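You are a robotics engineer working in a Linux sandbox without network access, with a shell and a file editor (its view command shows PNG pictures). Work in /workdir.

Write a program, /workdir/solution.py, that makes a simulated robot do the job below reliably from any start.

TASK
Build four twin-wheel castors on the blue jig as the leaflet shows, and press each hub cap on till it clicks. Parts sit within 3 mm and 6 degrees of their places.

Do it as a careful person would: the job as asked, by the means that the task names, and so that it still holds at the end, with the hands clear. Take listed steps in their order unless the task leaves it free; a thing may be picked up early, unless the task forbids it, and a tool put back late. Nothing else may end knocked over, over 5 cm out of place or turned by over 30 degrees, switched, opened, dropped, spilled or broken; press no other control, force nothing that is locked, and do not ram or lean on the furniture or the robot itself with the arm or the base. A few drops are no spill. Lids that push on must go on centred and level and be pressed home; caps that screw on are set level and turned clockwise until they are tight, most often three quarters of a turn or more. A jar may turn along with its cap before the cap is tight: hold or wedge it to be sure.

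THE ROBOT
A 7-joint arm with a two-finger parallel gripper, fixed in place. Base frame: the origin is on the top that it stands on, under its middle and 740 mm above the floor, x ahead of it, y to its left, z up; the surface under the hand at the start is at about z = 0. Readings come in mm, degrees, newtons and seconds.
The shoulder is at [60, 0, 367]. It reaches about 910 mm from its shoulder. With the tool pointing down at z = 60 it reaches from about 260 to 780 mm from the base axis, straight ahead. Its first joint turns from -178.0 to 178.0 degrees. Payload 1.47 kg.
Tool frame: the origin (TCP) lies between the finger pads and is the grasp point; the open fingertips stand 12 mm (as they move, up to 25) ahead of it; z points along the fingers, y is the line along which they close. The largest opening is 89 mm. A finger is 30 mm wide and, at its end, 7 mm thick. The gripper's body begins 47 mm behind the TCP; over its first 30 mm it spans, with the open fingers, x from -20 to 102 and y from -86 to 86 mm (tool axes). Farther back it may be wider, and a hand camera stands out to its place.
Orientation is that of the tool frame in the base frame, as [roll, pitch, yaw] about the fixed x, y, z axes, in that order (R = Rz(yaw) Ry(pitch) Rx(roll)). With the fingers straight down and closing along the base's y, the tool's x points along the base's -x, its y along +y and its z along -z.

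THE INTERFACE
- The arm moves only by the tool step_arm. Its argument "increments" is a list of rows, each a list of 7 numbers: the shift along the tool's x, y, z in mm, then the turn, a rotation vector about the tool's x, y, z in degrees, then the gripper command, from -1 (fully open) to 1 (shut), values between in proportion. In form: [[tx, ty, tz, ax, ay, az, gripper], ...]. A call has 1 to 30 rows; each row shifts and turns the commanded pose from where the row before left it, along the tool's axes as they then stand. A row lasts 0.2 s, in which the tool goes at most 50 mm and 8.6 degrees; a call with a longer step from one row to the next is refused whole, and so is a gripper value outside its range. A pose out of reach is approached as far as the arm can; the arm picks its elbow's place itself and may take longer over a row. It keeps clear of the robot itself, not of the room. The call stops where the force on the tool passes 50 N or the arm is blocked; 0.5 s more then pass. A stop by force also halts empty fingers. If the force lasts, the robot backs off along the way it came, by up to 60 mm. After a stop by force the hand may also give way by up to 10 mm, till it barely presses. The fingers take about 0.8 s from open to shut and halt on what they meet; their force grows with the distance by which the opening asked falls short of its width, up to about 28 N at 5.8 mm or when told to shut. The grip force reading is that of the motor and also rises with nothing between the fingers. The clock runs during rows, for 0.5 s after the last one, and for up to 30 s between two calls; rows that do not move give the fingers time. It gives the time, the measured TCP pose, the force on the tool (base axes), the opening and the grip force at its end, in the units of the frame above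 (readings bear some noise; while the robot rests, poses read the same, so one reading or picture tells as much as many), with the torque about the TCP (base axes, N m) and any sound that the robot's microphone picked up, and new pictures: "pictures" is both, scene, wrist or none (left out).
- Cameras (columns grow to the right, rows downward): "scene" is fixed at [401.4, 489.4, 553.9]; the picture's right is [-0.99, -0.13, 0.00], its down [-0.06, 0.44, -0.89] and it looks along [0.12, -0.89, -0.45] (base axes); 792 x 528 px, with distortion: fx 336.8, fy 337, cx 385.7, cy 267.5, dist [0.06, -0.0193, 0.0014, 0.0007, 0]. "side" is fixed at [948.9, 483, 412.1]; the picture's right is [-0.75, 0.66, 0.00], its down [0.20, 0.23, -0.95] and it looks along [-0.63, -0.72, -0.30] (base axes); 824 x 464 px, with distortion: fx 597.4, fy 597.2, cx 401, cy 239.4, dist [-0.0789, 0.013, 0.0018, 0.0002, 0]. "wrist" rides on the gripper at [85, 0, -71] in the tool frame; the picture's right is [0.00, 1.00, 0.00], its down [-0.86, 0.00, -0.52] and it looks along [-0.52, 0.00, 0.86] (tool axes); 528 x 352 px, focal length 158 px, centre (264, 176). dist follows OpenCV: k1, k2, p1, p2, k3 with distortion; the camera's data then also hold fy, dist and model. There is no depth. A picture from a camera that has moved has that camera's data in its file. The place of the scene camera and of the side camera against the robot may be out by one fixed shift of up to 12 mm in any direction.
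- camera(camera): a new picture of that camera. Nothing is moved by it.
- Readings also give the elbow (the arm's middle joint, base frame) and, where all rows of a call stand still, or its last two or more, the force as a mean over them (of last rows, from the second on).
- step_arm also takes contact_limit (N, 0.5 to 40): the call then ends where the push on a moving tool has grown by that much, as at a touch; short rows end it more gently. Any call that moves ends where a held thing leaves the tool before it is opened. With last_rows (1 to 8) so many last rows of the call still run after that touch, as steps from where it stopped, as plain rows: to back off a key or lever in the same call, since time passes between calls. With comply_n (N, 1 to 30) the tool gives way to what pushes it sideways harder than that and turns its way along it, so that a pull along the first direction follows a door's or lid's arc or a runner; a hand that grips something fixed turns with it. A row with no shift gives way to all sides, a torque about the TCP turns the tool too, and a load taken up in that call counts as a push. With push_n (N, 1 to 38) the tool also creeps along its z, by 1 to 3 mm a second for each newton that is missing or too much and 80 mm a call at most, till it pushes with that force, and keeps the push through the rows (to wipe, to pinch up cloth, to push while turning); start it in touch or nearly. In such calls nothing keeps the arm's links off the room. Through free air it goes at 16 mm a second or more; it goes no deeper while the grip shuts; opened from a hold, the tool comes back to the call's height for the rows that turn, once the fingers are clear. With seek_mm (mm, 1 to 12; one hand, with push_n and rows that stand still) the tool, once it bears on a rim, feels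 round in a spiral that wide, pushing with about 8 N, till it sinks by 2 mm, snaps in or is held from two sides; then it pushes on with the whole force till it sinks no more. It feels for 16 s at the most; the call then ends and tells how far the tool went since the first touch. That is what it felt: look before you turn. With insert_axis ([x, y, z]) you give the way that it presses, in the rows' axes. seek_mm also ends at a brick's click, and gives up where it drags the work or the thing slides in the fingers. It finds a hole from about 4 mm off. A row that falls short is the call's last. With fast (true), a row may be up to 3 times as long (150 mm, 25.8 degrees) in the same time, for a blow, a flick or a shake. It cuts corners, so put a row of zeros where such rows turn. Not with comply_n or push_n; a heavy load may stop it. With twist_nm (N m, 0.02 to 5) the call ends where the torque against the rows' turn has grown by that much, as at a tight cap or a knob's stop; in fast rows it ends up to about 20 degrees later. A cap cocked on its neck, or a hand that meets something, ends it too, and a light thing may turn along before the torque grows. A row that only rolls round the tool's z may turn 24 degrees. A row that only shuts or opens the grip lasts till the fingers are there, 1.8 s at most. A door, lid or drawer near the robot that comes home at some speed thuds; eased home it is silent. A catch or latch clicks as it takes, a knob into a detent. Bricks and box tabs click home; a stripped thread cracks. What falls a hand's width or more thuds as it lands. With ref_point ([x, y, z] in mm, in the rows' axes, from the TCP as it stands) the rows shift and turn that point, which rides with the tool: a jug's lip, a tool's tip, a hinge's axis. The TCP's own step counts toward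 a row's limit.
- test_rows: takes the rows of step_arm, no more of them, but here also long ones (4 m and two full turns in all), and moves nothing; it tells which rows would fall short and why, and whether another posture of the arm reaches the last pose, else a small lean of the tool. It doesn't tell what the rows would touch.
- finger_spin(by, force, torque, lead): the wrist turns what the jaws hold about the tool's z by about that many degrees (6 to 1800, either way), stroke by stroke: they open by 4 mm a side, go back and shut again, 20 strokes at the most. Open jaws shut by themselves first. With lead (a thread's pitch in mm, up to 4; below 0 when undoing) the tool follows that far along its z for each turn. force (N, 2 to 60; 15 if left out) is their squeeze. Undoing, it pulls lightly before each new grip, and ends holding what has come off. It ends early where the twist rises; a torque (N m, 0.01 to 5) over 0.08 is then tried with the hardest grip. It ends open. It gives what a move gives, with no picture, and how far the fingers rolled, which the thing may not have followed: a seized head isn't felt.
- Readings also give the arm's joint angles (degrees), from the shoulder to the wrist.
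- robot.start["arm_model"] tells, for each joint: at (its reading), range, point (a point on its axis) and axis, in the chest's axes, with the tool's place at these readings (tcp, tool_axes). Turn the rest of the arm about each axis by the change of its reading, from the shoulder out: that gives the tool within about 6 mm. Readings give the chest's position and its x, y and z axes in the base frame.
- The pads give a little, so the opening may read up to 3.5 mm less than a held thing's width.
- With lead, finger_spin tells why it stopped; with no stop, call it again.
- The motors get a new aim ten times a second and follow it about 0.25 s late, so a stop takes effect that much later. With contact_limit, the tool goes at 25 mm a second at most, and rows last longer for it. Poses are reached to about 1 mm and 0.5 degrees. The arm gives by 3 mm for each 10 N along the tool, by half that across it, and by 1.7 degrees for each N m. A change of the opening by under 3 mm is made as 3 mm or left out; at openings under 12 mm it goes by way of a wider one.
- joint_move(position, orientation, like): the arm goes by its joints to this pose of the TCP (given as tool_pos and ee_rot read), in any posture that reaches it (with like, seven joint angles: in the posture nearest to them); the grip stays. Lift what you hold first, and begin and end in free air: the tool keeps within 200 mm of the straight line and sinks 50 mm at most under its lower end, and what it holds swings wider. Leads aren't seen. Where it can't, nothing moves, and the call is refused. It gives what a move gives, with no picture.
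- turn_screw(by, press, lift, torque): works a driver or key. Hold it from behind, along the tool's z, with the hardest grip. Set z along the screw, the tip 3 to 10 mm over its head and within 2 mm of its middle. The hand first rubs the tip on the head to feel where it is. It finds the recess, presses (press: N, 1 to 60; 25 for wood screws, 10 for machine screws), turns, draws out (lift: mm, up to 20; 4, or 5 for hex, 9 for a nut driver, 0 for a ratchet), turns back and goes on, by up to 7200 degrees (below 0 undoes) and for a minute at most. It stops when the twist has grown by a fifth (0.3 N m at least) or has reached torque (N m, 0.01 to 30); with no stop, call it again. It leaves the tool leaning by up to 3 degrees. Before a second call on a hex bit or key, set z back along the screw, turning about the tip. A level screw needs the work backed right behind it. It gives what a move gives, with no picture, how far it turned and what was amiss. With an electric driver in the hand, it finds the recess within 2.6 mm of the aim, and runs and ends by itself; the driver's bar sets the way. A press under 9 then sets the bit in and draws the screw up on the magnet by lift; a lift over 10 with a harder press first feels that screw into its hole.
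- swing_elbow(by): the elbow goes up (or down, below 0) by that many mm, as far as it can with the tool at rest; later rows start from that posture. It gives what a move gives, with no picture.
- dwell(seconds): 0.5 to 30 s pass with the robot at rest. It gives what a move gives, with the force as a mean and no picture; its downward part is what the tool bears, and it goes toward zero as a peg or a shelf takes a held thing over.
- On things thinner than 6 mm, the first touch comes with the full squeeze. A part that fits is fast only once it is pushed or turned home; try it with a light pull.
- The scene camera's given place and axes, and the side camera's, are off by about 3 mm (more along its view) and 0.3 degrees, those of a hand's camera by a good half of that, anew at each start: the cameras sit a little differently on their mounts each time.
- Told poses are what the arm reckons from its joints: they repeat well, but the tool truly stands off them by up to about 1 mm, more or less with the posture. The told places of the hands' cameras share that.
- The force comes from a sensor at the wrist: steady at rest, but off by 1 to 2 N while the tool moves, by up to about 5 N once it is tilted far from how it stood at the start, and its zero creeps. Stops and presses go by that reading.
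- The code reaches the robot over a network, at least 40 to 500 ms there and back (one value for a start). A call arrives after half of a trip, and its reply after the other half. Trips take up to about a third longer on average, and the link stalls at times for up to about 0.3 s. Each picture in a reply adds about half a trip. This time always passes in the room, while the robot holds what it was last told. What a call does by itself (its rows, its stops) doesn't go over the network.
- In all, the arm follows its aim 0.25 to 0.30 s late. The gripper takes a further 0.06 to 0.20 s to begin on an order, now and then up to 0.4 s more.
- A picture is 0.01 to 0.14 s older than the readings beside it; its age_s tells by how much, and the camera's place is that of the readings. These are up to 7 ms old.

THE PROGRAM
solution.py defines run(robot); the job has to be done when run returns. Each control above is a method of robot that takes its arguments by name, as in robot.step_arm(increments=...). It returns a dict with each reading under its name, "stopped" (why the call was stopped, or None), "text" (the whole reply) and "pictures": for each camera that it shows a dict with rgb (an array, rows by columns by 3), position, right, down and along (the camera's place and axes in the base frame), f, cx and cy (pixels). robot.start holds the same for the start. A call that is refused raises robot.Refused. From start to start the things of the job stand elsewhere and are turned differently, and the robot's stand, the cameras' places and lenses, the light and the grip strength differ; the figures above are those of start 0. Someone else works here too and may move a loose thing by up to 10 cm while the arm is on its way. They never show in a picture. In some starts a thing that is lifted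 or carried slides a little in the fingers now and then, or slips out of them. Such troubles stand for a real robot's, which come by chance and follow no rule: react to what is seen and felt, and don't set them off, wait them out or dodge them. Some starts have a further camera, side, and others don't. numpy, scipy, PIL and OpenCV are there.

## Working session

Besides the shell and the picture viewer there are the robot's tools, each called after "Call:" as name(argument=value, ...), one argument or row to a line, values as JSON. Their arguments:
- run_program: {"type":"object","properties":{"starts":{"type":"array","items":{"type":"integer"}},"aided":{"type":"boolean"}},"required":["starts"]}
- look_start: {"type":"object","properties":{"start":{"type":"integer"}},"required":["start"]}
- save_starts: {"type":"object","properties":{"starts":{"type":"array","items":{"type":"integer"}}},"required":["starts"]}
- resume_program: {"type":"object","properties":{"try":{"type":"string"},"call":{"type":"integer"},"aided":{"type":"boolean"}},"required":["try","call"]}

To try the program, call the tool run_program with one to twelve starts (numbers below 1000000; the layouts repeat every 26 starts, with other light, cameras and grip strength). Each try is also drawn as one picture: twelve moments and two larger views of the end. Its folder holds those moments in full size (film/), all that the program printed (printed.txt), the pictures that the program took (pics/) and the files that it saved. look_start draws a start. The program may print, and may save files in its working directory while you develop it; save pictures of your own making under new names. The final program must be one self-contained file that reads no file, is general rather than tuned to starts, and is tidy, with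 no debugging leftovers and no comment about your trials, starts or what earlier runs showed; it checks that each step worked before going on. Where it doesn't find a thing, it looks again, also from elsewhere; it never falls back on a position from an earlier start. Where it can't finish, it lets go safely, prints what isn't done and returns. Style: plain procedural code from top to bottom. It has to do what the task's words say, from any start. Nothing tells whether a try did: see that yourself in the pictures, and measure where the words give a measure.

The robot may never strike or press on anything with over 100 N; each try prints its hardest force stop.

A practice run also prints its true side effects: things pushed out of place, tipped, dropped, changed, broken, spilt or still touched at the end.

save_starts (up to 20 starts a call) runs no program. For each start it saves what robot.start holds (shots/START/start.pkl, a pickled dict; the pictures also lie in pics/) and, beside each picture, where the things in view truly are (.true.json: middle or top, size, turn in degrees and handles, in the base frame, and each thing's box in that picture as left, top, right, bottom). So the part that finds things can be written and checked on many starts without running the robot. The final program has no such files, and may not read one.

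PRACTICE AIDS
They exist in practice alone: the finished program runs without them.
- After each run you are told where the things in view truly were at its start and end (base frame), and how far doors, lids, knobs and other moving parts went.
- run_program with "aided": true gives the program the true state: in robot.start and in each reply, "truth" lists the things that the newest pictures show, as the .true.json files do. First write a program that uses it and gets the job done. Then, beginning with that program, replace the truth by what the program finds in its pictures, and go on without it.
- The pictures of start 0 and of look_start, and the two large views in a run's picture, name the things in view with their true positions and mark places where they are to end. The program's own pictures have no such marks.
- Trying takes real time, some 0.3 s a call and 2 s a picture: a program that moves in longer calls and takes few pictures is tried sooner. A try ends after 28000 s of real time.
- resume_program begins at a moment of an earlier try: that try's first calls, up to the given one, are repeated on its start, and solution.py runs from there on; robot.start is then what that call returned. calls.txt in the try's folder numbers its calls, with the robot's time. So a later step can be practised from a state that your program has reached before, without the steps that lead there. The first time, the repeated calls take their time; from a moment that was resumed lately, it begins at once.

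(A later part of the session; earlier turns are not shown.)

```bash
cd /workdir/dev && cat p6_work.py
```

```text
# ---------------------------------------------------------------- handling one part

def push():
    """The force on the tool beyond what it read in free air."""
    return np.array(world["reply"]["force"]) - world["rest_force"]


def check_neighbours(view, but):
    """Makes sure that the known parts which a view shows well are still in their places."""
    for part in world["loose"]:
        kind, pose = part["kind"], part["pose"]
        spot = middle_of(kind, pose)
        if part is but or sharpness(view, spot + 25 * circle(1, 1)).min() < 0.7:
            continue
        total, count = agreement(kind, pose, [view], blockers_round(spot, part), level_shifts(2, 1))
        note('neighbour', kind, count, round(total.max() / max(count, 1), 2)) if total.max() < 0.3 * count else 0  #D
        if count > 30 and total.max() < 0.13 * count:
            raise RuntimeError(f"a {kind} is no longer where it was")


def track(part, view):
    """Brings a loose part's pose up to date from a close view. Tells whether the part is as it was."""
    kind, old = part["kind"], part["pose"]
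    blockers = blockers_round(old[:3, 3], part)
    if is_flat(old):
        turns = old @ about("z", np.arange(-24, 25, 4) if kind == "body" and old[2, 2] > 0 else [0])
        pose = refit(kind, best_match(kind, turns, [view], blockers, level_shifts(6, 1.5))[1], [view], blockers)
    else:
        pose = refine(kind, old, [view], blockers, (1, 1, 0.2, 1, 1, 1.5))
    score, change = match(kind, pose, [view], blockers) * colour_match(kind, pose, [view]), np.linalg.inv(old) @ pose
    note('track', kind, round(score, 2), (pose - old)[:3, 3].round(1), turn_of(change).round(1), view=view, fit=(kind, pose))  #D
    if score < (0.5 if kind in ("wheel", "body") else 0.25 if kind == "pin" else 0.1):
        raise RuntimeError(f"the {kind} is no longer where it was")
    part["pose"] = pose
    return length(change[:3, 3]) < 3 and length(turn_of(change)) < 6


def close_on(part):
    """Shuts the fingers on a part and notes how it sits between them."""
    kind, pose = part["kind"], np.linalg.inv(world["tool"]) @ part["pose"]
    pose[1, 3] -= middle_of(kind, pose)[1]
    set_opening(0)
    note('grip', kind, world['reply']['finger_gap'], world['reply']['finger_force'], push().round(1))  #D
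    if abs(world["reply"]["finger_gap"] - GRIPS[kind][0]) > 4:
        raise RuntimeError(f"the fingers did not close on the {kind}")
    world["held"] = {"kind": kind, "pose": pose}


def pick(plan):
    """Takes the plan's part after a fresh look at it. Returns False, with the hand empty, if the plan is outdated."""
    part, grip = plan["part"], plan["grip"]
    world["failed"].append(part["pose"] @ grip)
    set_opening(opening_for(part["kind"]))
    travel(way_out(part["pose"] @ grip)[-1])
    view = look()
    check_neighbours(view, part)
    unmoved = track(part, view)
    if unmoved:
        way = way_out(part["pose"] @ grip)
        deeper = 2.5 if part["kind"] == "pin" and not is_flat(part["pose"]) else 0
        move(way[-1])
        if not (move(way[1], 10, contact_limit=8) and move(raised(way[0], -deeper), 1.5, contact_limit=4)):
            note('met', (world['tool'] - way[0])[:3, 3].round(1))  #D
            if (world["tool"] - way[0])[2, 3] > 3:
                raise RuntimeError(f"the hand met something on the way to the {part['kind']}")
            move(raised(world["aim"], 1))
        close_on(part)
        world["loose"] = [other for other in world["loose"] if other is not part]
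        follow(np.concatenate([line(way[0], way[1], 5), line(way[1], way[-1], 12)]))
    world["failed"].pop()
    return unmoved


def measure_held(view, felt):
    """Brings the held part's pose up to date, in case it has turned between the pads or, unless felt, slid down."""
    kind, tool = world["held"]["kind"], world["tool"]
    old, axes = held_pose(), about("z", heading(tool[:3, 1]) - 90)
    turns, depth = 3 * (kind == "body"), 0 if felt else 30 if kind == "pin" else 10
    if kind == "body":
        old = best_match(kind, old @ about("z", np.arange(-16, 17, 4)), [view], [], level_shifts(1, 1))[1]
    pose = refine(kind, old, [view], [], (1, 0.4, 0, 0.3, 1, turns), axes)
    s0 = match(kind, pose, [view], []); p0 = slid = pose  #D
    if kind != "cap":
        pivot = tool @ frame((0, 0, tip_depth(world["reply"]["finger_gap"]) - 5))
        swung = pivot @ about("y", np.arange(-30, 31, 3)) @ np.linalg.inv(pivot) @ old
        slid = best_match(kind, swung, [view], [], grid([0], [0], np.arange(-depth, 1)))[1]
        slid = refine(kind, slid, [view], [], (1, 0.4, 0 if felt else 1, 0.3, 3, turns), axes)
        if match(kind, slid, [view], []) > match(kind, pose, [view], []) + 0.08:
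            pose = slid
    note('held', kind, np.round([s0, match(kind, slid, [view], [])], 2), *[((p - old)[:3, 3] @ axes[:3, :3]).round(1) for p in (p0, slid)], *[(turn_of(p @ np.linalg.inv(old)) @ axes[:3, :3]).round(1) for p in (p0, slid)], 'SLID' * (pose is not p0), view=view, fit=(kind, pose))  #D
    world["held"]["pose"] = np.linalg.inv(tool) @ pose


def tool_for(goal):
    """The tool pose at which the held part is at a goal."""
    return goal @ np.linalg.inv(world["held"]["pose"])


def held_pose():
    return world["tool"] @ world["held"]["pose"]


def hover(goal, height, felt=False):
    """Brings the held part to a height over its goal and looks how it sits in the hand. Returns the view."""
    travel(raised(tool_for(goal), height))
    view = look()
    measure_held(view, felt)
    travel(raised(tool_for(goal), height))
    return view


def note_touch(level):
    """Corrects the held part's height in the hand, now that its underside touches something at a known level."""
    world["held"]["pose"] = np.linalg.inv(world["tool"]) @ raised(held_pose(), level - held_pose()[2, 3])


def let_go(rise):
    """Opens the fingers and draws them up and away."""
    world["held"] = None
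    set_opening(world["reply"]["finger_gap"] + 14)
    follow(np.concatenate([line(world["aim"], raised(world["aim"], 12), 6),
                           line(raised(world["aim"], 12), raised(world["aim"], rise), 15)]))


def set_down(goal):
    """Lowers the held part from where it hangs over a free place until it touches, and lets go."""
    if move(raised(tool_for(goal), 9), 3, contact_limit=4):
        move(raised(tool_for(goal), -3), 1.2, contact_limit=3)
    note('down', (held_pose() - goal)[:3, 3].round(1))  #D
    let_go(45)


def feel_height(goal, aside, level):
    """Touches the held part, a little aside of its goal, on something of known level, to learn how low it hangs."""
    pose = frame(aside * tool_for(goal)[:3, 1] + (0, 0, level - goal[2, 3])) @ goal
    move(raised(tool_for(pose), held_pose()[2, 3] - level))
    if move(raised(tool_for(pose), 7), 4, contact_limit=4) and move(raised(tool_for(pose), -5), 1, contact_limit=3):
        raise RuntimeError(f"the {world['held']['kind']} met nothing where it should")
    note('feel', (held_pose() - pose)[:3, 3].round(1), push().round(1))  #D
    note_touch(level)
    move(raised(world["aim"], 8))


def seat_pin(goal):
    """Lowers the held pin's head into a pocket. Where it meets the rim, the torque tells which way to go."""
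    hover(goal, 40)
    for _ in range(3):
        feel_height(goal, 5, JIG_TOP)
        view = hover(goal, 40, felt=True)
        pocket = refine("pocket", goal, [view], placed(SHAPES["pin"], held_pose()), (1, 1, 0, 0, 0, 0))
        note('pocket', (pocket - goal)[:2, 3].round(2), round(match('pocket', pocket, [view], []), 2), view=view, fit=('pocket', pocket))  #D
        aim = tool_for(pocket)
        for _ in range(5):
            move(raised(aim, 7), 12)
            world["rest_force"] = np.array(world["reply"]["force"])
            rest_torque = np.array(world["reply"]["wrist_torque"])
            follow([*line(world["aim"], raised(aim, 1), 2), raised(aim, 1), raised(aim, 1)])
            head = held_pose()[:3, 3]
            torque = 1000 * (world["reply"]["wrist_torque"] - rest_torque)
            torque -= np.cross(head - world["tool"][:3, 3], push())
            note('tap', (held_pose() - pocket)[:3, 3].round(2), 'F', push().round(1), 'c', (np.cross((0, 0, 1), torque) / max(push()[2], 1)).round())  #D
            if head[2] < POCKET_FLOOR + 2.3:
                move(raised(world["aim"], -2), 1, contact_limit=3)
                note('seated', (held_pose() - pocket)[:3, 3].round(2), push().round(1))  #D
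                return
            aim = frame((head - pocket[:3, 3]) * (1, 1, 0) - 1.1 * unit(np.cross((0, 0, 1), torque))) @ tool_for(pocket)
            move(raised(world["aim"], 6))
    raise RuntimeError("the pin did not go into its pocket")


def thread(goal):
    """Lowers the held wheel, body or cap over the pin to its goal. After a miss it tries beside.

    A wheel stops just short of its goal, since it would turn a body that it is pressed on.
    """
    kind, above = world["held"]["kind"], PIN_TOP + 12 - goal[2, 3]
    felt = kind == "cap"
    if felt:
        hover(goal, above)
        feel_height(goal, 8, PIN_TOP)
    for offset in [(0, 0, 0), (0, 0, 0), *(2 * circle(1, 1)[::2])]:
        hover(frame(offset) @ goal, above, felt)
        aim = frame(offset) @ tool_for(goal)
        if move(raised(aim, max(above - 24, -3)), 1.5, contact_limit=5):
            move(raised(aim, 1.5 if kind == "wheel" else -3), 3, contact_limit=5)
        note('thread', kind, (held_pose() - goal)[:3, 3].round(1), push().round(1), world['reply']['stopped'] is not None, world['heard'])  #D
        if (held_pose() - goal)[2, 3] < (4 if kind == "cap" else 8):
            return
        if not felt and abs(held_pose()[2, 3] - PIN_TOP) < 6:
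            note_touch(PIN_TOP)
            felt = True
        move(raised(aim, above), 5)
    raise RuntimeError(f"the {kind} did not go onto the pin")


def press(cap):
    """Presses a cap home with the shut fingertips, harder step by step, until it clicks."""
    top = cap["pose"][:3, 3] + (0, 0, 12)
    twist, pitch = grid(range(-150, 151, 30), (0, -10, 10, -20, 20)).T
    poses = frame(top) @ about("z", heading(top[:2] - BASE_AXIS) + twist) @ DOWN @ about("y", pitch)
    poses = poses @ frame(np.outer(np.sign(pitch), (FINGER_HALF_WIDTH - 1.5, 0, 0)) - (0, 0, tip_depth(0)))
    costs = cost_of_way(way_up(raised(poses, 8), 17), 0, [])
    pose = poses[np.argmin(costs + 3 * (pitch != 0) + 0.02 * np.abs(twist - polar(world["aim"])[3]))]
    set_opening(0)
    travel(raised(pose, 20))
    move(raised(pose, -6), 1.5, contact_limit=4)
    height = (world["tool"] - pose)[2, 3]
    note('touch', (world['tool'] - pose)[:3, 3].round(1), push().round(1), 'lean', round(180 - tilt_of(pose)))  #D
    while abs(height) < 4 and "snap" not in world["heard"] and push()[2] < 41 and (world["aim"] - pose)[2, 3] > -20:
        drift = (pose - world["tool"])[:3, 3] * (0.5, 0.5, 0)
        follow([frame(drift + (0, 0, -1.5)) @ world["aim"]])
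    note('press', (world['tool'] - pose)[:3, 3].round(1), (world['aim'] - pose)[:3, 3].round(1), push().round(1), world['heard'])  #D
    cap["clicked"] = "snap" in world["heard"]
    move(raised(pose, 45), 8)
    if not cap["clicked"]:
        raise RuntimeError("the cap did not click")


# ---------------------------------------------------------------- the job

def fit_on_pin(kind, pose, views, blockers, turns):
    """A stacked part near a pose, fitted to the views; a body is tried at each of the turns about its pin."""
    pose = best_match(kind, pose @ about("z", turns if kind == "body" else [0]), views, blockers)[1]
    return {"kind": kind, "pose": refine(kind, pose, views, blockers, (1, 1, 0, 0, 0, 10 * (kind == "body")))}


def seen_stack(place, views):
    """The parts that are on one of the jig's pockets, going by which stack explains the views best."""
    known = world["stacks"][place]
    around = STAND + solids_of(sum([stack for stack in world["stacks"] if stack is not known], []))
    parts = known[:-1]
    for level in range(len(parts), len(STEPS)):
        blockers = around + solids_of(parts)
        parts.append(fit_on_pin(STEPS[level], seat_of(place, level), views, blockers, range(-40, 41, 4)))
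    evidence = np.zeros(len(STEPS))
    for height in range(1, len(STEPS)):
        for part in parts[:height]:
            others = solids_of([other for other in parts[:height] if other is not part])
            total, count = agreement(part["kind"], part["pose"], views, around + others)
            evidence[height] += total[0] - 0.3 * count
    capped = evidence.argmax() == len(STEPS) - 1 and has_plain_top(parts[-1]["pose"], views)
    top = parts[max(evidence.argmax() + capped - 1, 0)]  #D
    note('check', len(known), '->', evidence.argmax() + capped, evidence.round(), (top['pose'] - seat_of(place, 0))[:2, 3].round(1), turn_of(np.linalg.inv(seat_of(place, 0)) @ top['pose'])[2].round(1), view=views[-1], fit=(top['kind'], top['pose']))  #D
    return parts[:evidence.argmax() + capped]


def turn_body(place, angle):
    """Turns a stack's body about its pin: directly or, once a wheel lies on it, by that wheel pressed down."""
    handle = world["stacks"][place][BODY_LEVEL:BODY_LEVEL + 2][-1]
    goal = handle["pose"] @ about("z", angle)
    plan = plan_transfer(handle, [goal], 45, 30)
    if plan is None:
        raise RuntimeError("a body cannot be reached to turn it")
    set_opening(opening_for(handle["kind"]))
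    travel(raised(handle["pose"] @ plan["grip"], 45))
    if not move(raised(handle["pose"] @ plan["grip"], 2), 3, contact_limit=5):
        raise RuntimeError("the hand met something on the way to a body")
    close_on(handle)
    if handle["kind"] == "body":
        measure_held(look(), felt=True)
        angle = turn_of(np.linalg.inv(held_pose()) @ goal)[2]
    pivot, world["held"] = frame(held_pose()[:3, 3]), None
    depth, turns = 2 * (handle["kind"] == "wheel"), about("z", np.linspace(0, angle, 13))
    follow(pivot @ turns @ np.linalg.inv(pivot) @ raised(world["aim"], -depth), contact_limit=15)
    note('turned', handle['kind'], round(angle, 1), push().round(1))  #D
    move(raised(world["aim"], depth))
    let_go(45)


def align_body(place, tolerance):
    """Makes sure that the stem of a stack's body points as the leaflet shows. Tells whether it had to be turned."""
    stack, seat = world["stacks"][place], seat_of(place, BODY_LEVEL)
    for attempt in range(5):
        views, blockers = views_round(seat[:3, 3]), blockers_round(seat[:3, 3], stack[BODY_LEVEL])
        stack[BODY_LEVEL] = fit_on_pin("body", seat, views, blockers, range(0, 360, 4))
        error = turn_of(np.linalg.inv(seat) @ stack[BODY_LEVEL]["pose"])[2]
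        note('align', place, error.round(1), view=views[-1], fit=('body', stack[BODY_LEVEL]['pose']))  #D
        if abs(error) < tolerance + 0.4 * attempt:
            return attempt > 0
        turn_body(place, -np.clip(error, -60, 60))
    raise RuntimeError("a stem does not point as it should")


def stage(parts):
    """Moves one of some awkward parts, or a part in their way, to a free place. Tells whether there was a way."""
    others = [part for part in world["loose"] if part["kind"] != parts[0]["kind"]]
    gaps = [distance_to(solids_of(parts), skin(solids_of([other]), 6), 90.0).min() for other in others]
    neighbours = [others[index] for index in np.argsort(gaps) if gaps[index] < 60]
    plan = next(filter(None, map(plan_staging, parts + neighbours)), None)
    if plan is None:
        return False
    kind, goal = plan["part"]["kind"], plan["goal"]
    note('STAGE', kind, plan['part']['pose'][:3, 3].round(), round(tilt_of(plan['part']['pose'])), 'cost', round(plan['cost'], 1), polar(plan['part']['pose'] @ plan['grip'])[3:].round(), goal[:3, 3].round(), round(tilt_of(goal)), polar(goal @ plan['grip'])[3:].round())  #D
    if pick(plan):
        travel(raised(tool_for(goal), 40))
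        set_down(goal)
        part = {"kind": kind, "pose": settled(kind, goal) if tilt_of(goal) > 80 else frame(plan["spot"])}
        world["loose"].append(part)
        seen = inspected(part)
        if seen["kind"] != kind or seen["score"] < 0.3:
            raise RuntimeError(f"the {kind} did not stay where it was set down")
        part.update(seen)
    return True


def add_part(place):
    """Brings the next part of the leaflet onto one stack."""
    stack = world["stacks"][place]
    kind, seat = STEPS[len(stack)], seat_of(place, len(stack))
    rise = 40 if kind == "pin" else PIN_TOP + 12 - seat[2, 3]
    for _ in range(8):
        parts = [part for part in world["loose"] if part["kind"] == kind]
        if not parts:
            raise RuntimeError(f"no {kind} was found")
        parts.sort(key=lambda part: length((part["pose"] - seat)[:3, 3]))
        upright = [part for part in parts if tilt_of(part["pose"]) < 25]
        plan = next(filter(None, (plan_transfer(part, [seat], rise, 30) for part in upright)), None)
        if plan is not None: note('PLAN', place, kind, plan['part']['pose'][:3, 3].round(), 'cost', round(plan['cost'], 1), polar(plan['part']['pose'] @ plan['grip'])[3:].round(), polar(plan['goal'] @ plan['grip'])[3:].round(), round(heading(plan['grip'][:2, 1]) + 90))  #D
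        if plan is None:
            staged = stage(parts)
            if world["cramped"] and not staged:
                break
            world["cramped"] = not staged
        elif pick(plan):
            world["heard"] = ""
            (seat_pin if kind == "pin" else thread)(plan["goal"])
            let_go(max(rise, 45))
            seen = seen_stack(place, [look()])
            if len(seen) <= len(stack):
                raise RuntimeError(f"the {kind} is not on its place")
            stack.append(seen[len(stack)])
            return
    raise RuntimeError(f"no {kind} could be taken")


def put_aside():
    """Sets the held part down on a free place or, if there is none, on what is under it."""
    part = {"kind": world["held"]["kind"], "pose": held_pose()}
    turned = about("z", np.arange(0, 360, 15)) @ frame(-middle_of(part["kind"], part["pose"])) @ part["pose"]
    for spot in free_places(part):
        goals = np.array([settled(part["kind"], frame(spot) @ pose) for pose in turned])
        costs = cost_of_way(way_up(raised(tool_for(goals), 2), 40), opening_for(part["kind"]), known_parts())
        goal = goals[costs.argmin()]
        if costs.min() < np.inf and route(world["aim"], raised(tool_for(goal), 40), world["reply"]["finger_gap"]):
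            travel(raised(tool_for(goal), 40))
            break
    else:
        goal = settled(part["kind"], part["pose"])
    set_down(goal)


def free_hand():
    """Empties the hand and lifts it clear of the parts."""
    world["aim"], held, gap = world["tool"], world["held"], world["reply"]["finger_gap"]
    if held is None or abs(gap - GRIPS[held["kind"]][0]) > 6:
        world["held"] = None
        set_opening(min(gap + 8, FULL_OPENING))
    move(raised(world["aim"], max(150 - world["aim"][2, 3], 0)), 5, contact_limit=20)
    move(gate(world["aim"], 0, (280, 640)), 10, contact_limit=20)
    if world["held"] is not None:
        put_aside()
        move(raised(world["aim"], 60))


def unfinished():
    """The places whose castor is not complete, the least advanced first."""
    places = [place for place, stack in enumerate(world["stacks"]) if not (stack and stack[-1].get("clicked"))]
    return sorted(places, key=lambda place: len(world["stacks"][place]) % len(STEPS))


def look_over(setbacks):
    """Finds out what is on the jig and where the loose parts are."""
    set_opening(FULL_OPENING)
    views = [] if "bench" in world else find_jig()
    for place in sorted(unfinished()) if setbacks else []:
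        level = min(len(world["stacks"][place]), len(STEPS) - 1)
        world["stacks"][place] = seen_stack(place, views_round(seat_of(place, level)[:3, 3]))
    take_stock(views, setbacks)


def build():
    """Does the steps that are left, each on all four castors before the next, and checks the stems at the end."""
    while unfinished():
        place, world["cramped"] = unfinished()[0], False
        stack = world["stacks"][place]
        if len(stack) == BODY_LEVEL + 1:
            align_body(place, 2.5)
        if len(stack) < len(STEPS):
            add_part(place)
        else:
            press(stack[-1])
    set_opening(FULL_OPENING)
    for tolerance in (3.5, 4, 4.5):
        if not any([align_body(place, tolerance) for place in range(len(POCKETS))]):
            break


def run(robot):
    begin(robot)
    fruitless, most_built = 0, 0
    for setbacks in range(24):
        try:
            if setbacks:
                free_hand()
            if fruitless >= 5 or setbacks >= 20:
                break
            if unfinished():
                look_over(setbacks)
            build()
            free_hand()
            print("All four castors are built.")
            return
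        except (RuntimeError, ValueError, robot.Refused) as trouble:
            print(f"Setback: {trouble}.")
            note('TROUBLE', repr(trouble), __import__('traceback').format_exc() if isinstance(trouble, ValueError) else '')  #D
            built = len(sum(world["stacks"], []))
            fruitless, most_built = 1 if built > most_built else fruitless + 1, max(built, most_built)
    for place in sorted(unfinished()):
        missing = STEPS[len(world["stacks"][place]):] or ["the click of its cap"]
        print(f"Not done: castor {place + 1} lacks {', '.join(missing)}.")
    print("Not done: the last check of the stems' directions.")


def note(*words, **extra): print(*words)  #D
```

```bash
cd /workdir/dev && cat p1_geometry.py p2_motion.py
```

```text
"""Builds four twin-wheel castors on the blue jig: axle pins, wheels, bodies, wheels, hub caps.

Lengths are in mm and angles in degrees. A pose is a 4 x 4 matrix in the robot's base frame.
A part's own frame stands on the middle of its underside, with z along its bore.
The bench frame stands on the table under the jig's middle, with x toward the leaflet.
"""
import itertools

import cv2
import numpy as np
from scipy.spatial.transform import Rotation


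# ---------------------------------------------------------------- geometry

def frame(shift=(0, 0, 0), turn=(0, 0, 0)):
    """Pose, or array of poses, from a position and a rotation vector."""
    shift, turn = np.broadcast_arrays(np.asarray(shift, float), np.asarray(turn, float))
    pose = np.zeros(shift.shape[:-1] + (4, 4))
    matrix = Rotation.from_rotvec(np.radians(turn.reshape(-1, 3))).as_matrix()
    pose[..., :3, :3] = matrix.reshape(shift.shape[:-1] + (3, 3))
    pose[..., :3, 3] = shift
    pose[..., 3, 3] = 1
    return pose


def about(axis, angle):
    """Pose, or array of poses, turned about the x, y or z axis."""
    return frame(turn=np.multiply.outer(angle, np.eye(3)["xyz".index(axis)]))


def raised(pose, height):
    return frame((0, 0, height)) @ pose


def turn_of(pose):
    return np.degrees(Rotation.from_matrix(pose[..., :3, :3]).as_rotvec())


def tilt_of(pose):
    """Angle between the pose's z axis and straight up."""
    return np.degrees(np.arccos(np.clip(pose[..., 2, 2], -1, 1)))


def heading(vector):
    return np.degrees(np.arctan2(vector[..., 1], vector[..., 0]))


def wrapped(angle):
    return (angle + 180) % 360 - 180


def length(vectors):
    return np.sqrt(np.sum(np.square(vectors), axis=-1))


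def unit(vectors):
    return vectors / np.maximum(length(vectors), 1e-9)[..., None]


def carried(pose, points):
    """Points of a pose's own frame in the outer frame."""
    return np.asarray(points) @ np.swapaxes(pose[..., :3, :3], -1, -2) + pose[..., None, :3, 3]


def within(pose, points):
    """Points of the outer frame in a pose's own frame."""
    return (points - pose[:3, 3]) @ pose[:3, :3]


def grid(*axes):
    return np.array(list(itertools.product(*axes)), float)


def circle(radius, spacing):
    """Unit vectors round a level circle, about that far apart on it."""
    angles = np.linspace(0, 2 * np.pi, max(8, int(2 * np.pi * radius / spacing)), endpoint=False)
    return np.column_stack([np.cos(angles), np.sin(angles), 0 * angles])


def box(low, high, pose=np.eye(4)):
    low, high = np.minimum(low, high), np.maximum(low, high)
    return {"pose": pose @ frame((low + high) / 2), "half": (high - low) / 2, "round": False, "fillet": 0}


def drum(radius, bottom, top, pose=np.eye(4), fillet=0):
    return {"pose": pose @ frame((0, 0, (bottom + top) / 2)), "round": True, "fillet": fillet,
            "half": np.array([radius, radius, (top - bottom) / 2])}


def placed(solids, pose):
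    return [dict(solid, pose=pose @ solid["pose"]) for solid in solids]


def skin(solids, spacing):
    """Points spread over the surfaces of solids."""
    found = []
    for solid in solids:
        half = solid["half"]
        steps = [np.linspace(-h, h, int(np.ceil(2 * h / spacing)) + 1) for h in half]
        if solid["round"]:
            rim = circle(half[0], spacing) * half
            points = np.vstack([rim + (0, 0, z) for z in steps[2]] + [grid([0], [0], steps[2][[0, -1]])])
        else:
            points = grid(*steps)
            points = points[(np.abs(points) > half - 1e-6).any(axis=1)]
        found.append(carried(solid["pose"], points))
    return np.vstack(found)


def distance_to(solids, points, reach=60.0):
    """Distance of each point from the nearest solid, below 0 inside one and at most reach."""
    flat = points.reshape(-1, 3)
    nearest = np.full(len(flat), reach)
    low, high = flat.min(axis=0), flat.max(axis=0)
    for solid in solids:
        middle, span = solid["pose"][:3, 3], np.abs(solid["pose"][:3, :3]) @ solid["half"] + reach
        if (middle + span < low).any() or (middle - span > high).any():
            continue
        x, y, z = np.abs(within(solid["pose"], flat)).T
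        sides = [np.hypot(x, y) - solid["half"][0]] if solid["round"] else [x - solid["half"][0], y - solid["half"][1]]
        beyond = np.array(sides + [z - solid["half"][2]])
        outside = np.sqrt(np.square(np.maximum(beyond, 0)).sum(axis=0))
        nearest = np.minimum(nearest, outside + np.minimum(beyond.max(axis=0), 0))
    return nearest.reshape(points.shape[:-1])


def hidden_by(solids, eye, points):
    """Which points cannot be seen from the eye because a solid is in the way."""
    hidden = np.zeros(len(points), bool)
    if not len(points):
        return hidden
    middle = points.mean(axis=0)
    sight, size = eye - middle, length(points - middle).max()
    for solid in solids:
        offset = solid["pose"][:3, 3] - middle
        if length(offset - sight * np.clip(offset @ sight / (sight @ sight), 0, 1)) > size + length(solid["half"]):
            continue
        half = solid["half"] - 0.3 - 0.3 * solid["fillet"]
        start = within(solid["pose"], points)
        way = within(solid["pose"], eye) - start + 1e-9
        ends = np.sort([(-half - start) / way, (half - start) / way], axis=0)
        enter, leave = ends[0].max(axis=1), ends[1].min(axis=1)
        if solid["round"]:
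            square = np.sum(way[:, :2] ** 2, axis=1)
            closest = -np.sum(start[:, :2] * way[:, :2], axis=1) / square
            miss = length(start[:, :2] + closest[:, None] * way[:, :2])
            chord = np.sqrt(np.maximum(half[0] ** 2 - miss ** 2, 0) / square)
            enter, leave = np.maximum(enter, closest - chord), np.minimum(leave, closest + chord)
        hidden |= np.maximum(enter, 0) < np.minimum(leave, 1)
    return hidden


# ---------------------------------------------------------------- the kit and the robot

BOARD_TOP, JIG_TOP, POCKET_FLOOR = 9.0, 25.0, 21.0
BOARD_HALF, JIG_HALF = np.array([140.0, 370.0]), 90.0
POCKETS = grid((-46, 46), (-46, 46), [POCKET_FLOOR])
CAP_HEIGHT = 11.7
STEM_AXIS = frame((0, -15.5, 9), (0, 90, 0))
SHAPES = {
    "pin": [drum(12, 0, 4), drum(4, 4, 56), drum(2.3, 56, 60)],
    "wheel": [drum(25, 0, 15.5, fillet=3)],
    "body": [drum(22.5, 0, 18), drum(8.4, 0, 30.4, STEM_AXIS), drum(5.3, 30.4, 52.3, STEM_AXIS, fillet=2)],
    "cap": [drum(12, 0, CAP_HEIGHT, fillet=1)],
    "jig": [box((-89.6, -89.6, BOARD_TOP), (89.6, 89.6, JIG_TOP - 1))],
    "pocket": [],
}
STEPS = ["pin", "wheel", "body", "wheel", "cap"]
BODY_LEVEL = STEPS.index("body")
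SEATS = [POCKET_FLOOR, 25.4, 40.6, 58.5, 74.5]
PIN_TOP = 81.0
PIN_LYING = 99.0
MIDDLES = {"pin": (0, 0, 30), "wheel": (0, 0, 7.75), "body": (0, 0, 9), "cap": (0, 0, 6),
           "jig": (0, 0, 0), "pocket": (0, 0, 0)}
ATTITUDES = {"pin": ("upright", "lying"), "wheel": ("upright", "lying"), "body": ("upright", "overturned"),
             "cap": ("upright", "lying")}
# Circles that show on the faces, as centre and radius.
MARKS = {
    "pin": [],
    "wheel": [((0, 0, z), radius) for z in (0.4, 15.1) for radius in (5.1, 11.8, 19.3)],
    "body": [((0, 0, z), 5) for z in (0, 18)],
    "cap": [((0, 0, 0), 4.2), ((0, 0, 0), 11.2), ((0, 0, CAP_HEIGHT), 11.2)],
    "jig": [((x, y, JIG_TOP), 12.7) for x, y, _ in POCKETS],
    "pocket": [((0, 0, JIG_TOP - POCKET_FLOOR), 12.7)],
}
# How a part is gripped: its width, heights for the grip's middle, the stretch of its side that the pads can press.
GRIPS = {"pin": (8, (20, 30, 44), (7, 56)), "wheel": (50, (8,), (3, 12.6)), "body": (47, (5, 9, 13), (0.5, 17.5)),
         "cap": (24, (4, 6, 8), (1, 11))}
BODY_YAWS = np.array([-20, -60, 160, 120])
TIPPING_FROM = {"pin": 15, "wheel": 30, "body": 74, "cap": 30}
TABLE = box((-3000, -3000, -100), (3000, 3000, 0))
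PART_ZONE = box((-3000, -3000, -100), (3000, 3000, 70))
BOARD = box((*-BOARD_HALF, 0), (*BOARD_HALF, BOARD_TOP))
LEAFLET = box((0, -290, 0), (150, 290, 305), frame((157, 0, 0), (0, 32, 0)))
WALL = box((420, -3000, 0), (600, 3000, 2000))
CLUTTER = [box((110, -475, 0), (420, -1500, 70)), box((-400, -595, 0), (420, -1500, 110))]

BASE_AXIS = np.array([60.0, 0.0])
PLATE, POST = box((-138, -133, 68), (138, 213, 102)), drum(45, 100, 1200, frame((-105, 170, 0)))
STAND = [PLATE, POST, drum(110, 0, 70), drum(63, 100, 430, frame((*BASE_AXIS, 0)))]
FULL_OPENING = 88.8
FINGER_HALF_WIDTH = 15.5
PALM = [box((-21, -51, -80), (29, 51, -47)), box((-37, -51, -150), (37, 51, -80)),
        box((-58, -18, -116), (-30, 18, -77)), drum(42, -200, -150)]
CAMERA_MOUNT = frame((85, 0, -71), (0, -31, 0))
CAMERA_BODY = [box((-13, -14, -25), (13, 14, 0), CAMERA_MOUNT), box((-70, -6, -19), (-13, 6, -10), CAMERA_MOUNT)]
DOWN = about("x", 180)


def tip_depth(opening):
    """How far the fingertips stand ahead of the TCP; they swing on 55 mm links."""
    return np.sqrt(55 ** 2 - (opening / 2 - 9) ** 2) - 30


def fingers(opening):
    inner, tip = opening / 2, tip_depth(opening)
    steps = [(7, tip - 12, tip), (14, tip - 30, tip - 12), (20, tip - 48, tip - 30)]
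    return [box((-FINGER_HALF_WIDTH, side * inner, top), (FINGER_HALF_WIDTH, side * (inner + thick), end))
            for side in (-1, 1) for thick, top, end in steps]


def knuckles(opening):
    inner, tip = opening / 2, tip_depth(opening)
    return [solid for side in (-1, 1) for solid in (
        box((-16, side * (inner + 3), tip - 70), (16, side * (inner + 27), tip - 44)),
        box((-8, side * (inner + 20), -80), (8, side * min(inner + 52, 88), tip - 56)))]


# What the program knows at the moment.
world = {}


# ---------------------------------------------------------------- where the arm can go

def arm_at(angles):
    """Tool poses, joint points and joint axes for rows of joint angles."""
    model = world["arm"]
    link = np.tile(frame(world["chest"]), (len(angles), 1, 1))
    points, axes = [], []
    for point, axis, change in zip(model["point"], model["axis"], (angles - model["at"]).T):
        points.append(link[:, :3, :3] @ point + link[:, :3, 3])
        axes.append(link[:, :3, :3] @ axis)
        joint = frame(turn=np.outer(change, unit(axis)))
        joint[:, :3, 3] = point - joint[:, :3, :3] @ point
        link = link @ joint
    tool = frame(model["tcp"])
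    tool[:3, :3] = model["tool_axes"].T
    return link @ tool, np.stack(points, axis=1), np.stack(axes, axis=1)


def polar(poses):
    """Tool poses as bearing from the base axis, radius, height, twist against the bearing and lean."""
    offset = poses[..., :2, 3] - BASE_AXIS
    bearing = heading(offset)
    upright = about("z", -bearing) @ poses @ DOWN
    twist = np.degrees(np.arctan2(upright[..., 1, 0] - upright[..., 0, 1], upright[..., 0, 0] + upright[..., 1, 1]))
    lean = turn_of(upright @ about("z", -twist))
    return np.stack([bearing, length(offset), poses[..., 2, 3], twist, lean[..., 0], lean[..., 1]], axis=-1)


def from_polar(values):
    bearing, radius, height, twist, lean_x, lean_y = np.moveaxis(values, -1, 0)
    zero = 0 * radius
    leaning = frame(np.stack([radius, zero, height], axis=-1), np.stack([lean_x, lean_y, zero], axis=-1))
    return frame((*BASE_AXIS, 0)) @ about("z", bearing) @ leaning @ about("z", twist) @ DOWN


def postures(poses):
    """Elbow-up joint angles well inside the joints' ranges for tool poses, and by about how far each falls short."""
    values = polar(poses)
    angles = np.tile([0.0, 10, 0, 135, 0, 30, 0], (len(poses), 1))
    angles[:, 0], angles[:, 6] = values[:, 0], -values[:, 3]
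    low, high = world["arm"]["range"].T + [(5, 5, 5, 35, 10, 10, 10), (-5, -5, -5, -4, -10, -10, -10)]
    ease = np.array([1, 1, 0.1, 1, 1, 1, 1])
    for _ in range(25):
        tool, points, axes = arm_at(angles)
        error = np.hstack([(poses - tool)[:, :3, 3] / 300, np.radians(turn_of(poses @ np.linalg.inv(tool)))])
        if length(error).max() < 1e-3:
            break
        effect = np.dstack([np.cross(axes, tool[:, None, :3, 3] - points) / 300, axes]) * ease[:, None]
        pull = np.linalg.solve(effect.transpose(0, 2, 1) @ effect + 2e-4 * np.eye(6), error[..., None])
        step = np.degrees(effect @ pull)[..., 0] * ease
        angles = np.clip(angles + step * 25 / np.maximum(np.abs(step).max(axis=1, keepdims=True), 25), low, high)
    return angles, 300 * length(error) + np.maximum(np.abs(angles[:, 2]) - 24, 0)


def floors():
    """The solids that parts rest on."""
    return placed([TABLE, BOARD] + SHAPES["jig"], world["bench"])


def furniture():
    """The solids that stand round the board."""
    return placed([LEAFLET, WALL] + CLUTTER, world["bench"])


def known_parts(but=None):
    return [part for part in sum(world["stacks"], world["loose"]) if part is not but]


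def solids_of(parts):
    return [solid for part in parts for solid in placed(SHAPES[part["kind"]], part["pose"])]


def obstacles():
    return STAND + floors() + furniture() + solids_of(known_parts())


def reachable(poses, slack=1.0):
    """Which tool poses the arm takes with its wrist, forearm and elbow clear of the room."""
    angles, shortfall = postures(poses)
    points = arm_at(angles)[1]
    elbow, wrist, flange = points[:, 3], points[:, 5], points[:, 6]
    links = np.stack([elbow, (elbow + wrist) / 2, wrist, flange + (flange - poses[:, :3, 3]) / 2], axis=1)
    room = distance_to(floors() + furniture() + [PLATE, POST], links, 90.0).min(axis=1)
    return (shortfall < slack) & (room > 63 - slack)


def room_for_hand(poses, opening, solids, reach=20.0):
    """Least distance of the hand from the solids at each tool pose; its bulky parts count as 4 mm wider."""
    fine = skin(fingers(opening), 8)
    coarse = skin(PALM + CAMERA_BODY + knuckles(opening), 14)
    return np.minimum(distance_to(solids, carried(poses, fine), reach).min(axis=-1),
                      distance_to(solids, carried(poses, coarse), reach + 4).min(axis=-1) - 4)


def room_for_load(poses, solids, reach=20.0):
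    held = world["held"]
    if held is None:
        return np.full(len(poses), reach)
    points = carried(held["pose"], skin(SHAPES[held["kind"]], 6))
    return distance_to(solids, carried(poses, points), reach).min(axis=-1)


def line(start, end, shift=40.0, turn=8.0):
    """Poses along the straight way from one pose to another, no step being longer than asked."""
    way, spin = (end - start)[:3, 3], turn_of(np.linalg.inv(start) @ end)
    count = int(np.ceil(max(length(way) / shift, length(spin) / turn, 1e-3)))
    share = np.arange(1, count + 1) / count
    return frame(np.outer(share, way)) @ start @ frame(turn=np.outer(share, spin))


def arc(start, end, shift=40.0, turn=8.0):
    """Poses along a way round the base axis on which the last joint never passes its end."""
    first, last = polar(start), polar(end)

    def poses_at(shares):
        values = first + np.outer(shares, last - first)
        values[:, 1] = 1 / ((1 - shares) / first[1] + shares / last[1])
        return from_polar(values)

    shares = np.linspace(0, 1, 101)
    poses = poses_at(shares)
    steps = np.linalg.inv(poses[:-1]) @ poses[1:]
    spent = np.cumsum([0, *np.maximum(length(steps[:, :3, 3]) / shift, length(turn_of(steps)) / turn) + 1e-9])
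    return poses_at(np.interp(np.linspace(0, spent[-1], int(np.ceil(spent[-1])) + 1)[1:], spent, shares))


def gate(pose, height, radii):
    """The pose lifted to a height and brought within a range of radii from the base axis."""
    offset = pose[:2, 3] - BASE_AXIS
    shift = unit(offset) * (np.clip(length(offset), *radii) - length(offset))
    return frame((*shift, max(0, height - pose[2, 3]))) @ pose


def is_near(start, end):
    return len(arc(start, end)) <= 3


def route(start, end, opening):
    """The two corners of the lowest clear way between two tool poses: up, across and down. None if there is none."""
    solids = obstacles()
    lowest = min(start[2, 3], end[2, 3])
    for rise, radii in itertools.product((0, 30, 60, 100, 150, 220), ((0, 2000), (270, 660), (340, 580))):
        first, last = gate(start, lowest + rise, radii), gate(end, lowest + rise, radii)
        legs = [(arc(first, last, 12.0, 5.0), 10 if is_near(first, last) else 19),
                (line(start, first, 12.0, 5.0), 2.5), (line(last, end, 12.0, 5.0), 2.5)]
        if all(min(room_for_hand(poses, opening, solids).min(), room_for_load(poses, solids).min()) > margin
               for poses, margin in legs) and reachable(np.concatenate([poses[::-3] for poses, _ in legs]), 4).all():
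            return first, last
    return None


# ---------------------------------------------------------------- moving

def take_reply(reply):
    """Notes the readings of a call that may have moved the arm."""
    world["reply"] = reply
    world["tool"] = frame(reply["tool_pos"], Rotation.from_euler("xyz", np.radians(reply["ee_rot"])).as_rotvec(True))
    world["heard"] += str(reply.get("heard", ""))


def follow(poses, **options):
    """Sends the tool through poses. Returns False if a touch that was asked for ended the move."""
    grip = float(np.clip(1 - 2 * world["opening"] / FULL_OPENING, -1, 1))
    for first in range(0, len(poses), 30):
        chain = np.array([world["aim"], *poses[first:first + 30]])
        steps = np.linalg.inv(chain[:-1]) @ chain[1:]
        rows = [[*step[:3, 3].tolist(), *turn_of(step).tolist(), grip] for step in steps]
        take_reply(world["robot"].step_arm(increments=rows, **options))
        stopped, tool = world["reply"]["stopped"], world["tool"]
        short = any("out of reach" in name for name in world["reply"]) or length((tool - chain[-1])[:3, 3]) > 22
        if stopped or short:
            world["aim"] = tool
            if "contact_limit" in options and "as much as was asked" in str(stopped):
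                return False
            raise RuntimeError(f"the arm stopped early ({stopped or 'short of its aim'})")
        world["aim"] = chain[-1]
        if length(np.subtract(world["reply"]["force"], world["rest_force"])) < 1.5:
            error = np.linalg.inv(chain[-1]) @ tool
            world["aim"] = chain[-1] @ frame(0.3 * error[:3, 3], 0.3 * turn_of(error))
    return True


def move(end, shift=40.0, **options):
    return follow(line(world["aim"], end, shift, shift / 5), **options)


def set_opening(opening):
    world["opening"] = opening
    follow([world["aim"]] * 2)


def take_posture(pose):
    """Goes by the joints to a pose in free air, since long moves by rows let the elbow drift to the side."""
    robot, turn = world["robot"], Rotation.from_matrix(pose[:3, :3]).as_euler("xyz", degrees=True)
    try:
        take_reply(robot.joint_move(position=pose[:3, 3].tolist(), orientation=turn.tolist(),
                                    like=postures(pose[None])[0][0].tolist()))
    except robot.Refused:
        follow(arc(world["aim"], pose))
        return
    world["aim"] = world["tool"]
    if world["reply"]["stopped"]:
        raise RuntimeError(f"the arm stopped early ({world['reply']['stopped']})")


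def travel(end):
    """Takes the hand and what it holds to a pose by a clear way."""
    corners = route(world["aim"], end, world["reply"]["finger_gap"])
    if corners is None:
        raise RuntimeError("no clear way")
    first, last = corners
    if length(first - world["aim"]).max() > 1:
        move(first)
    if is_near(first, last):
        follow(arc(world["aim"], last))
    else:
        for pose in arc(first, last, 150.0, 60.0):
            take_posture(pose)
    move(end)
    world["rest_force"] = np.array(world["reply"]["force"])
```

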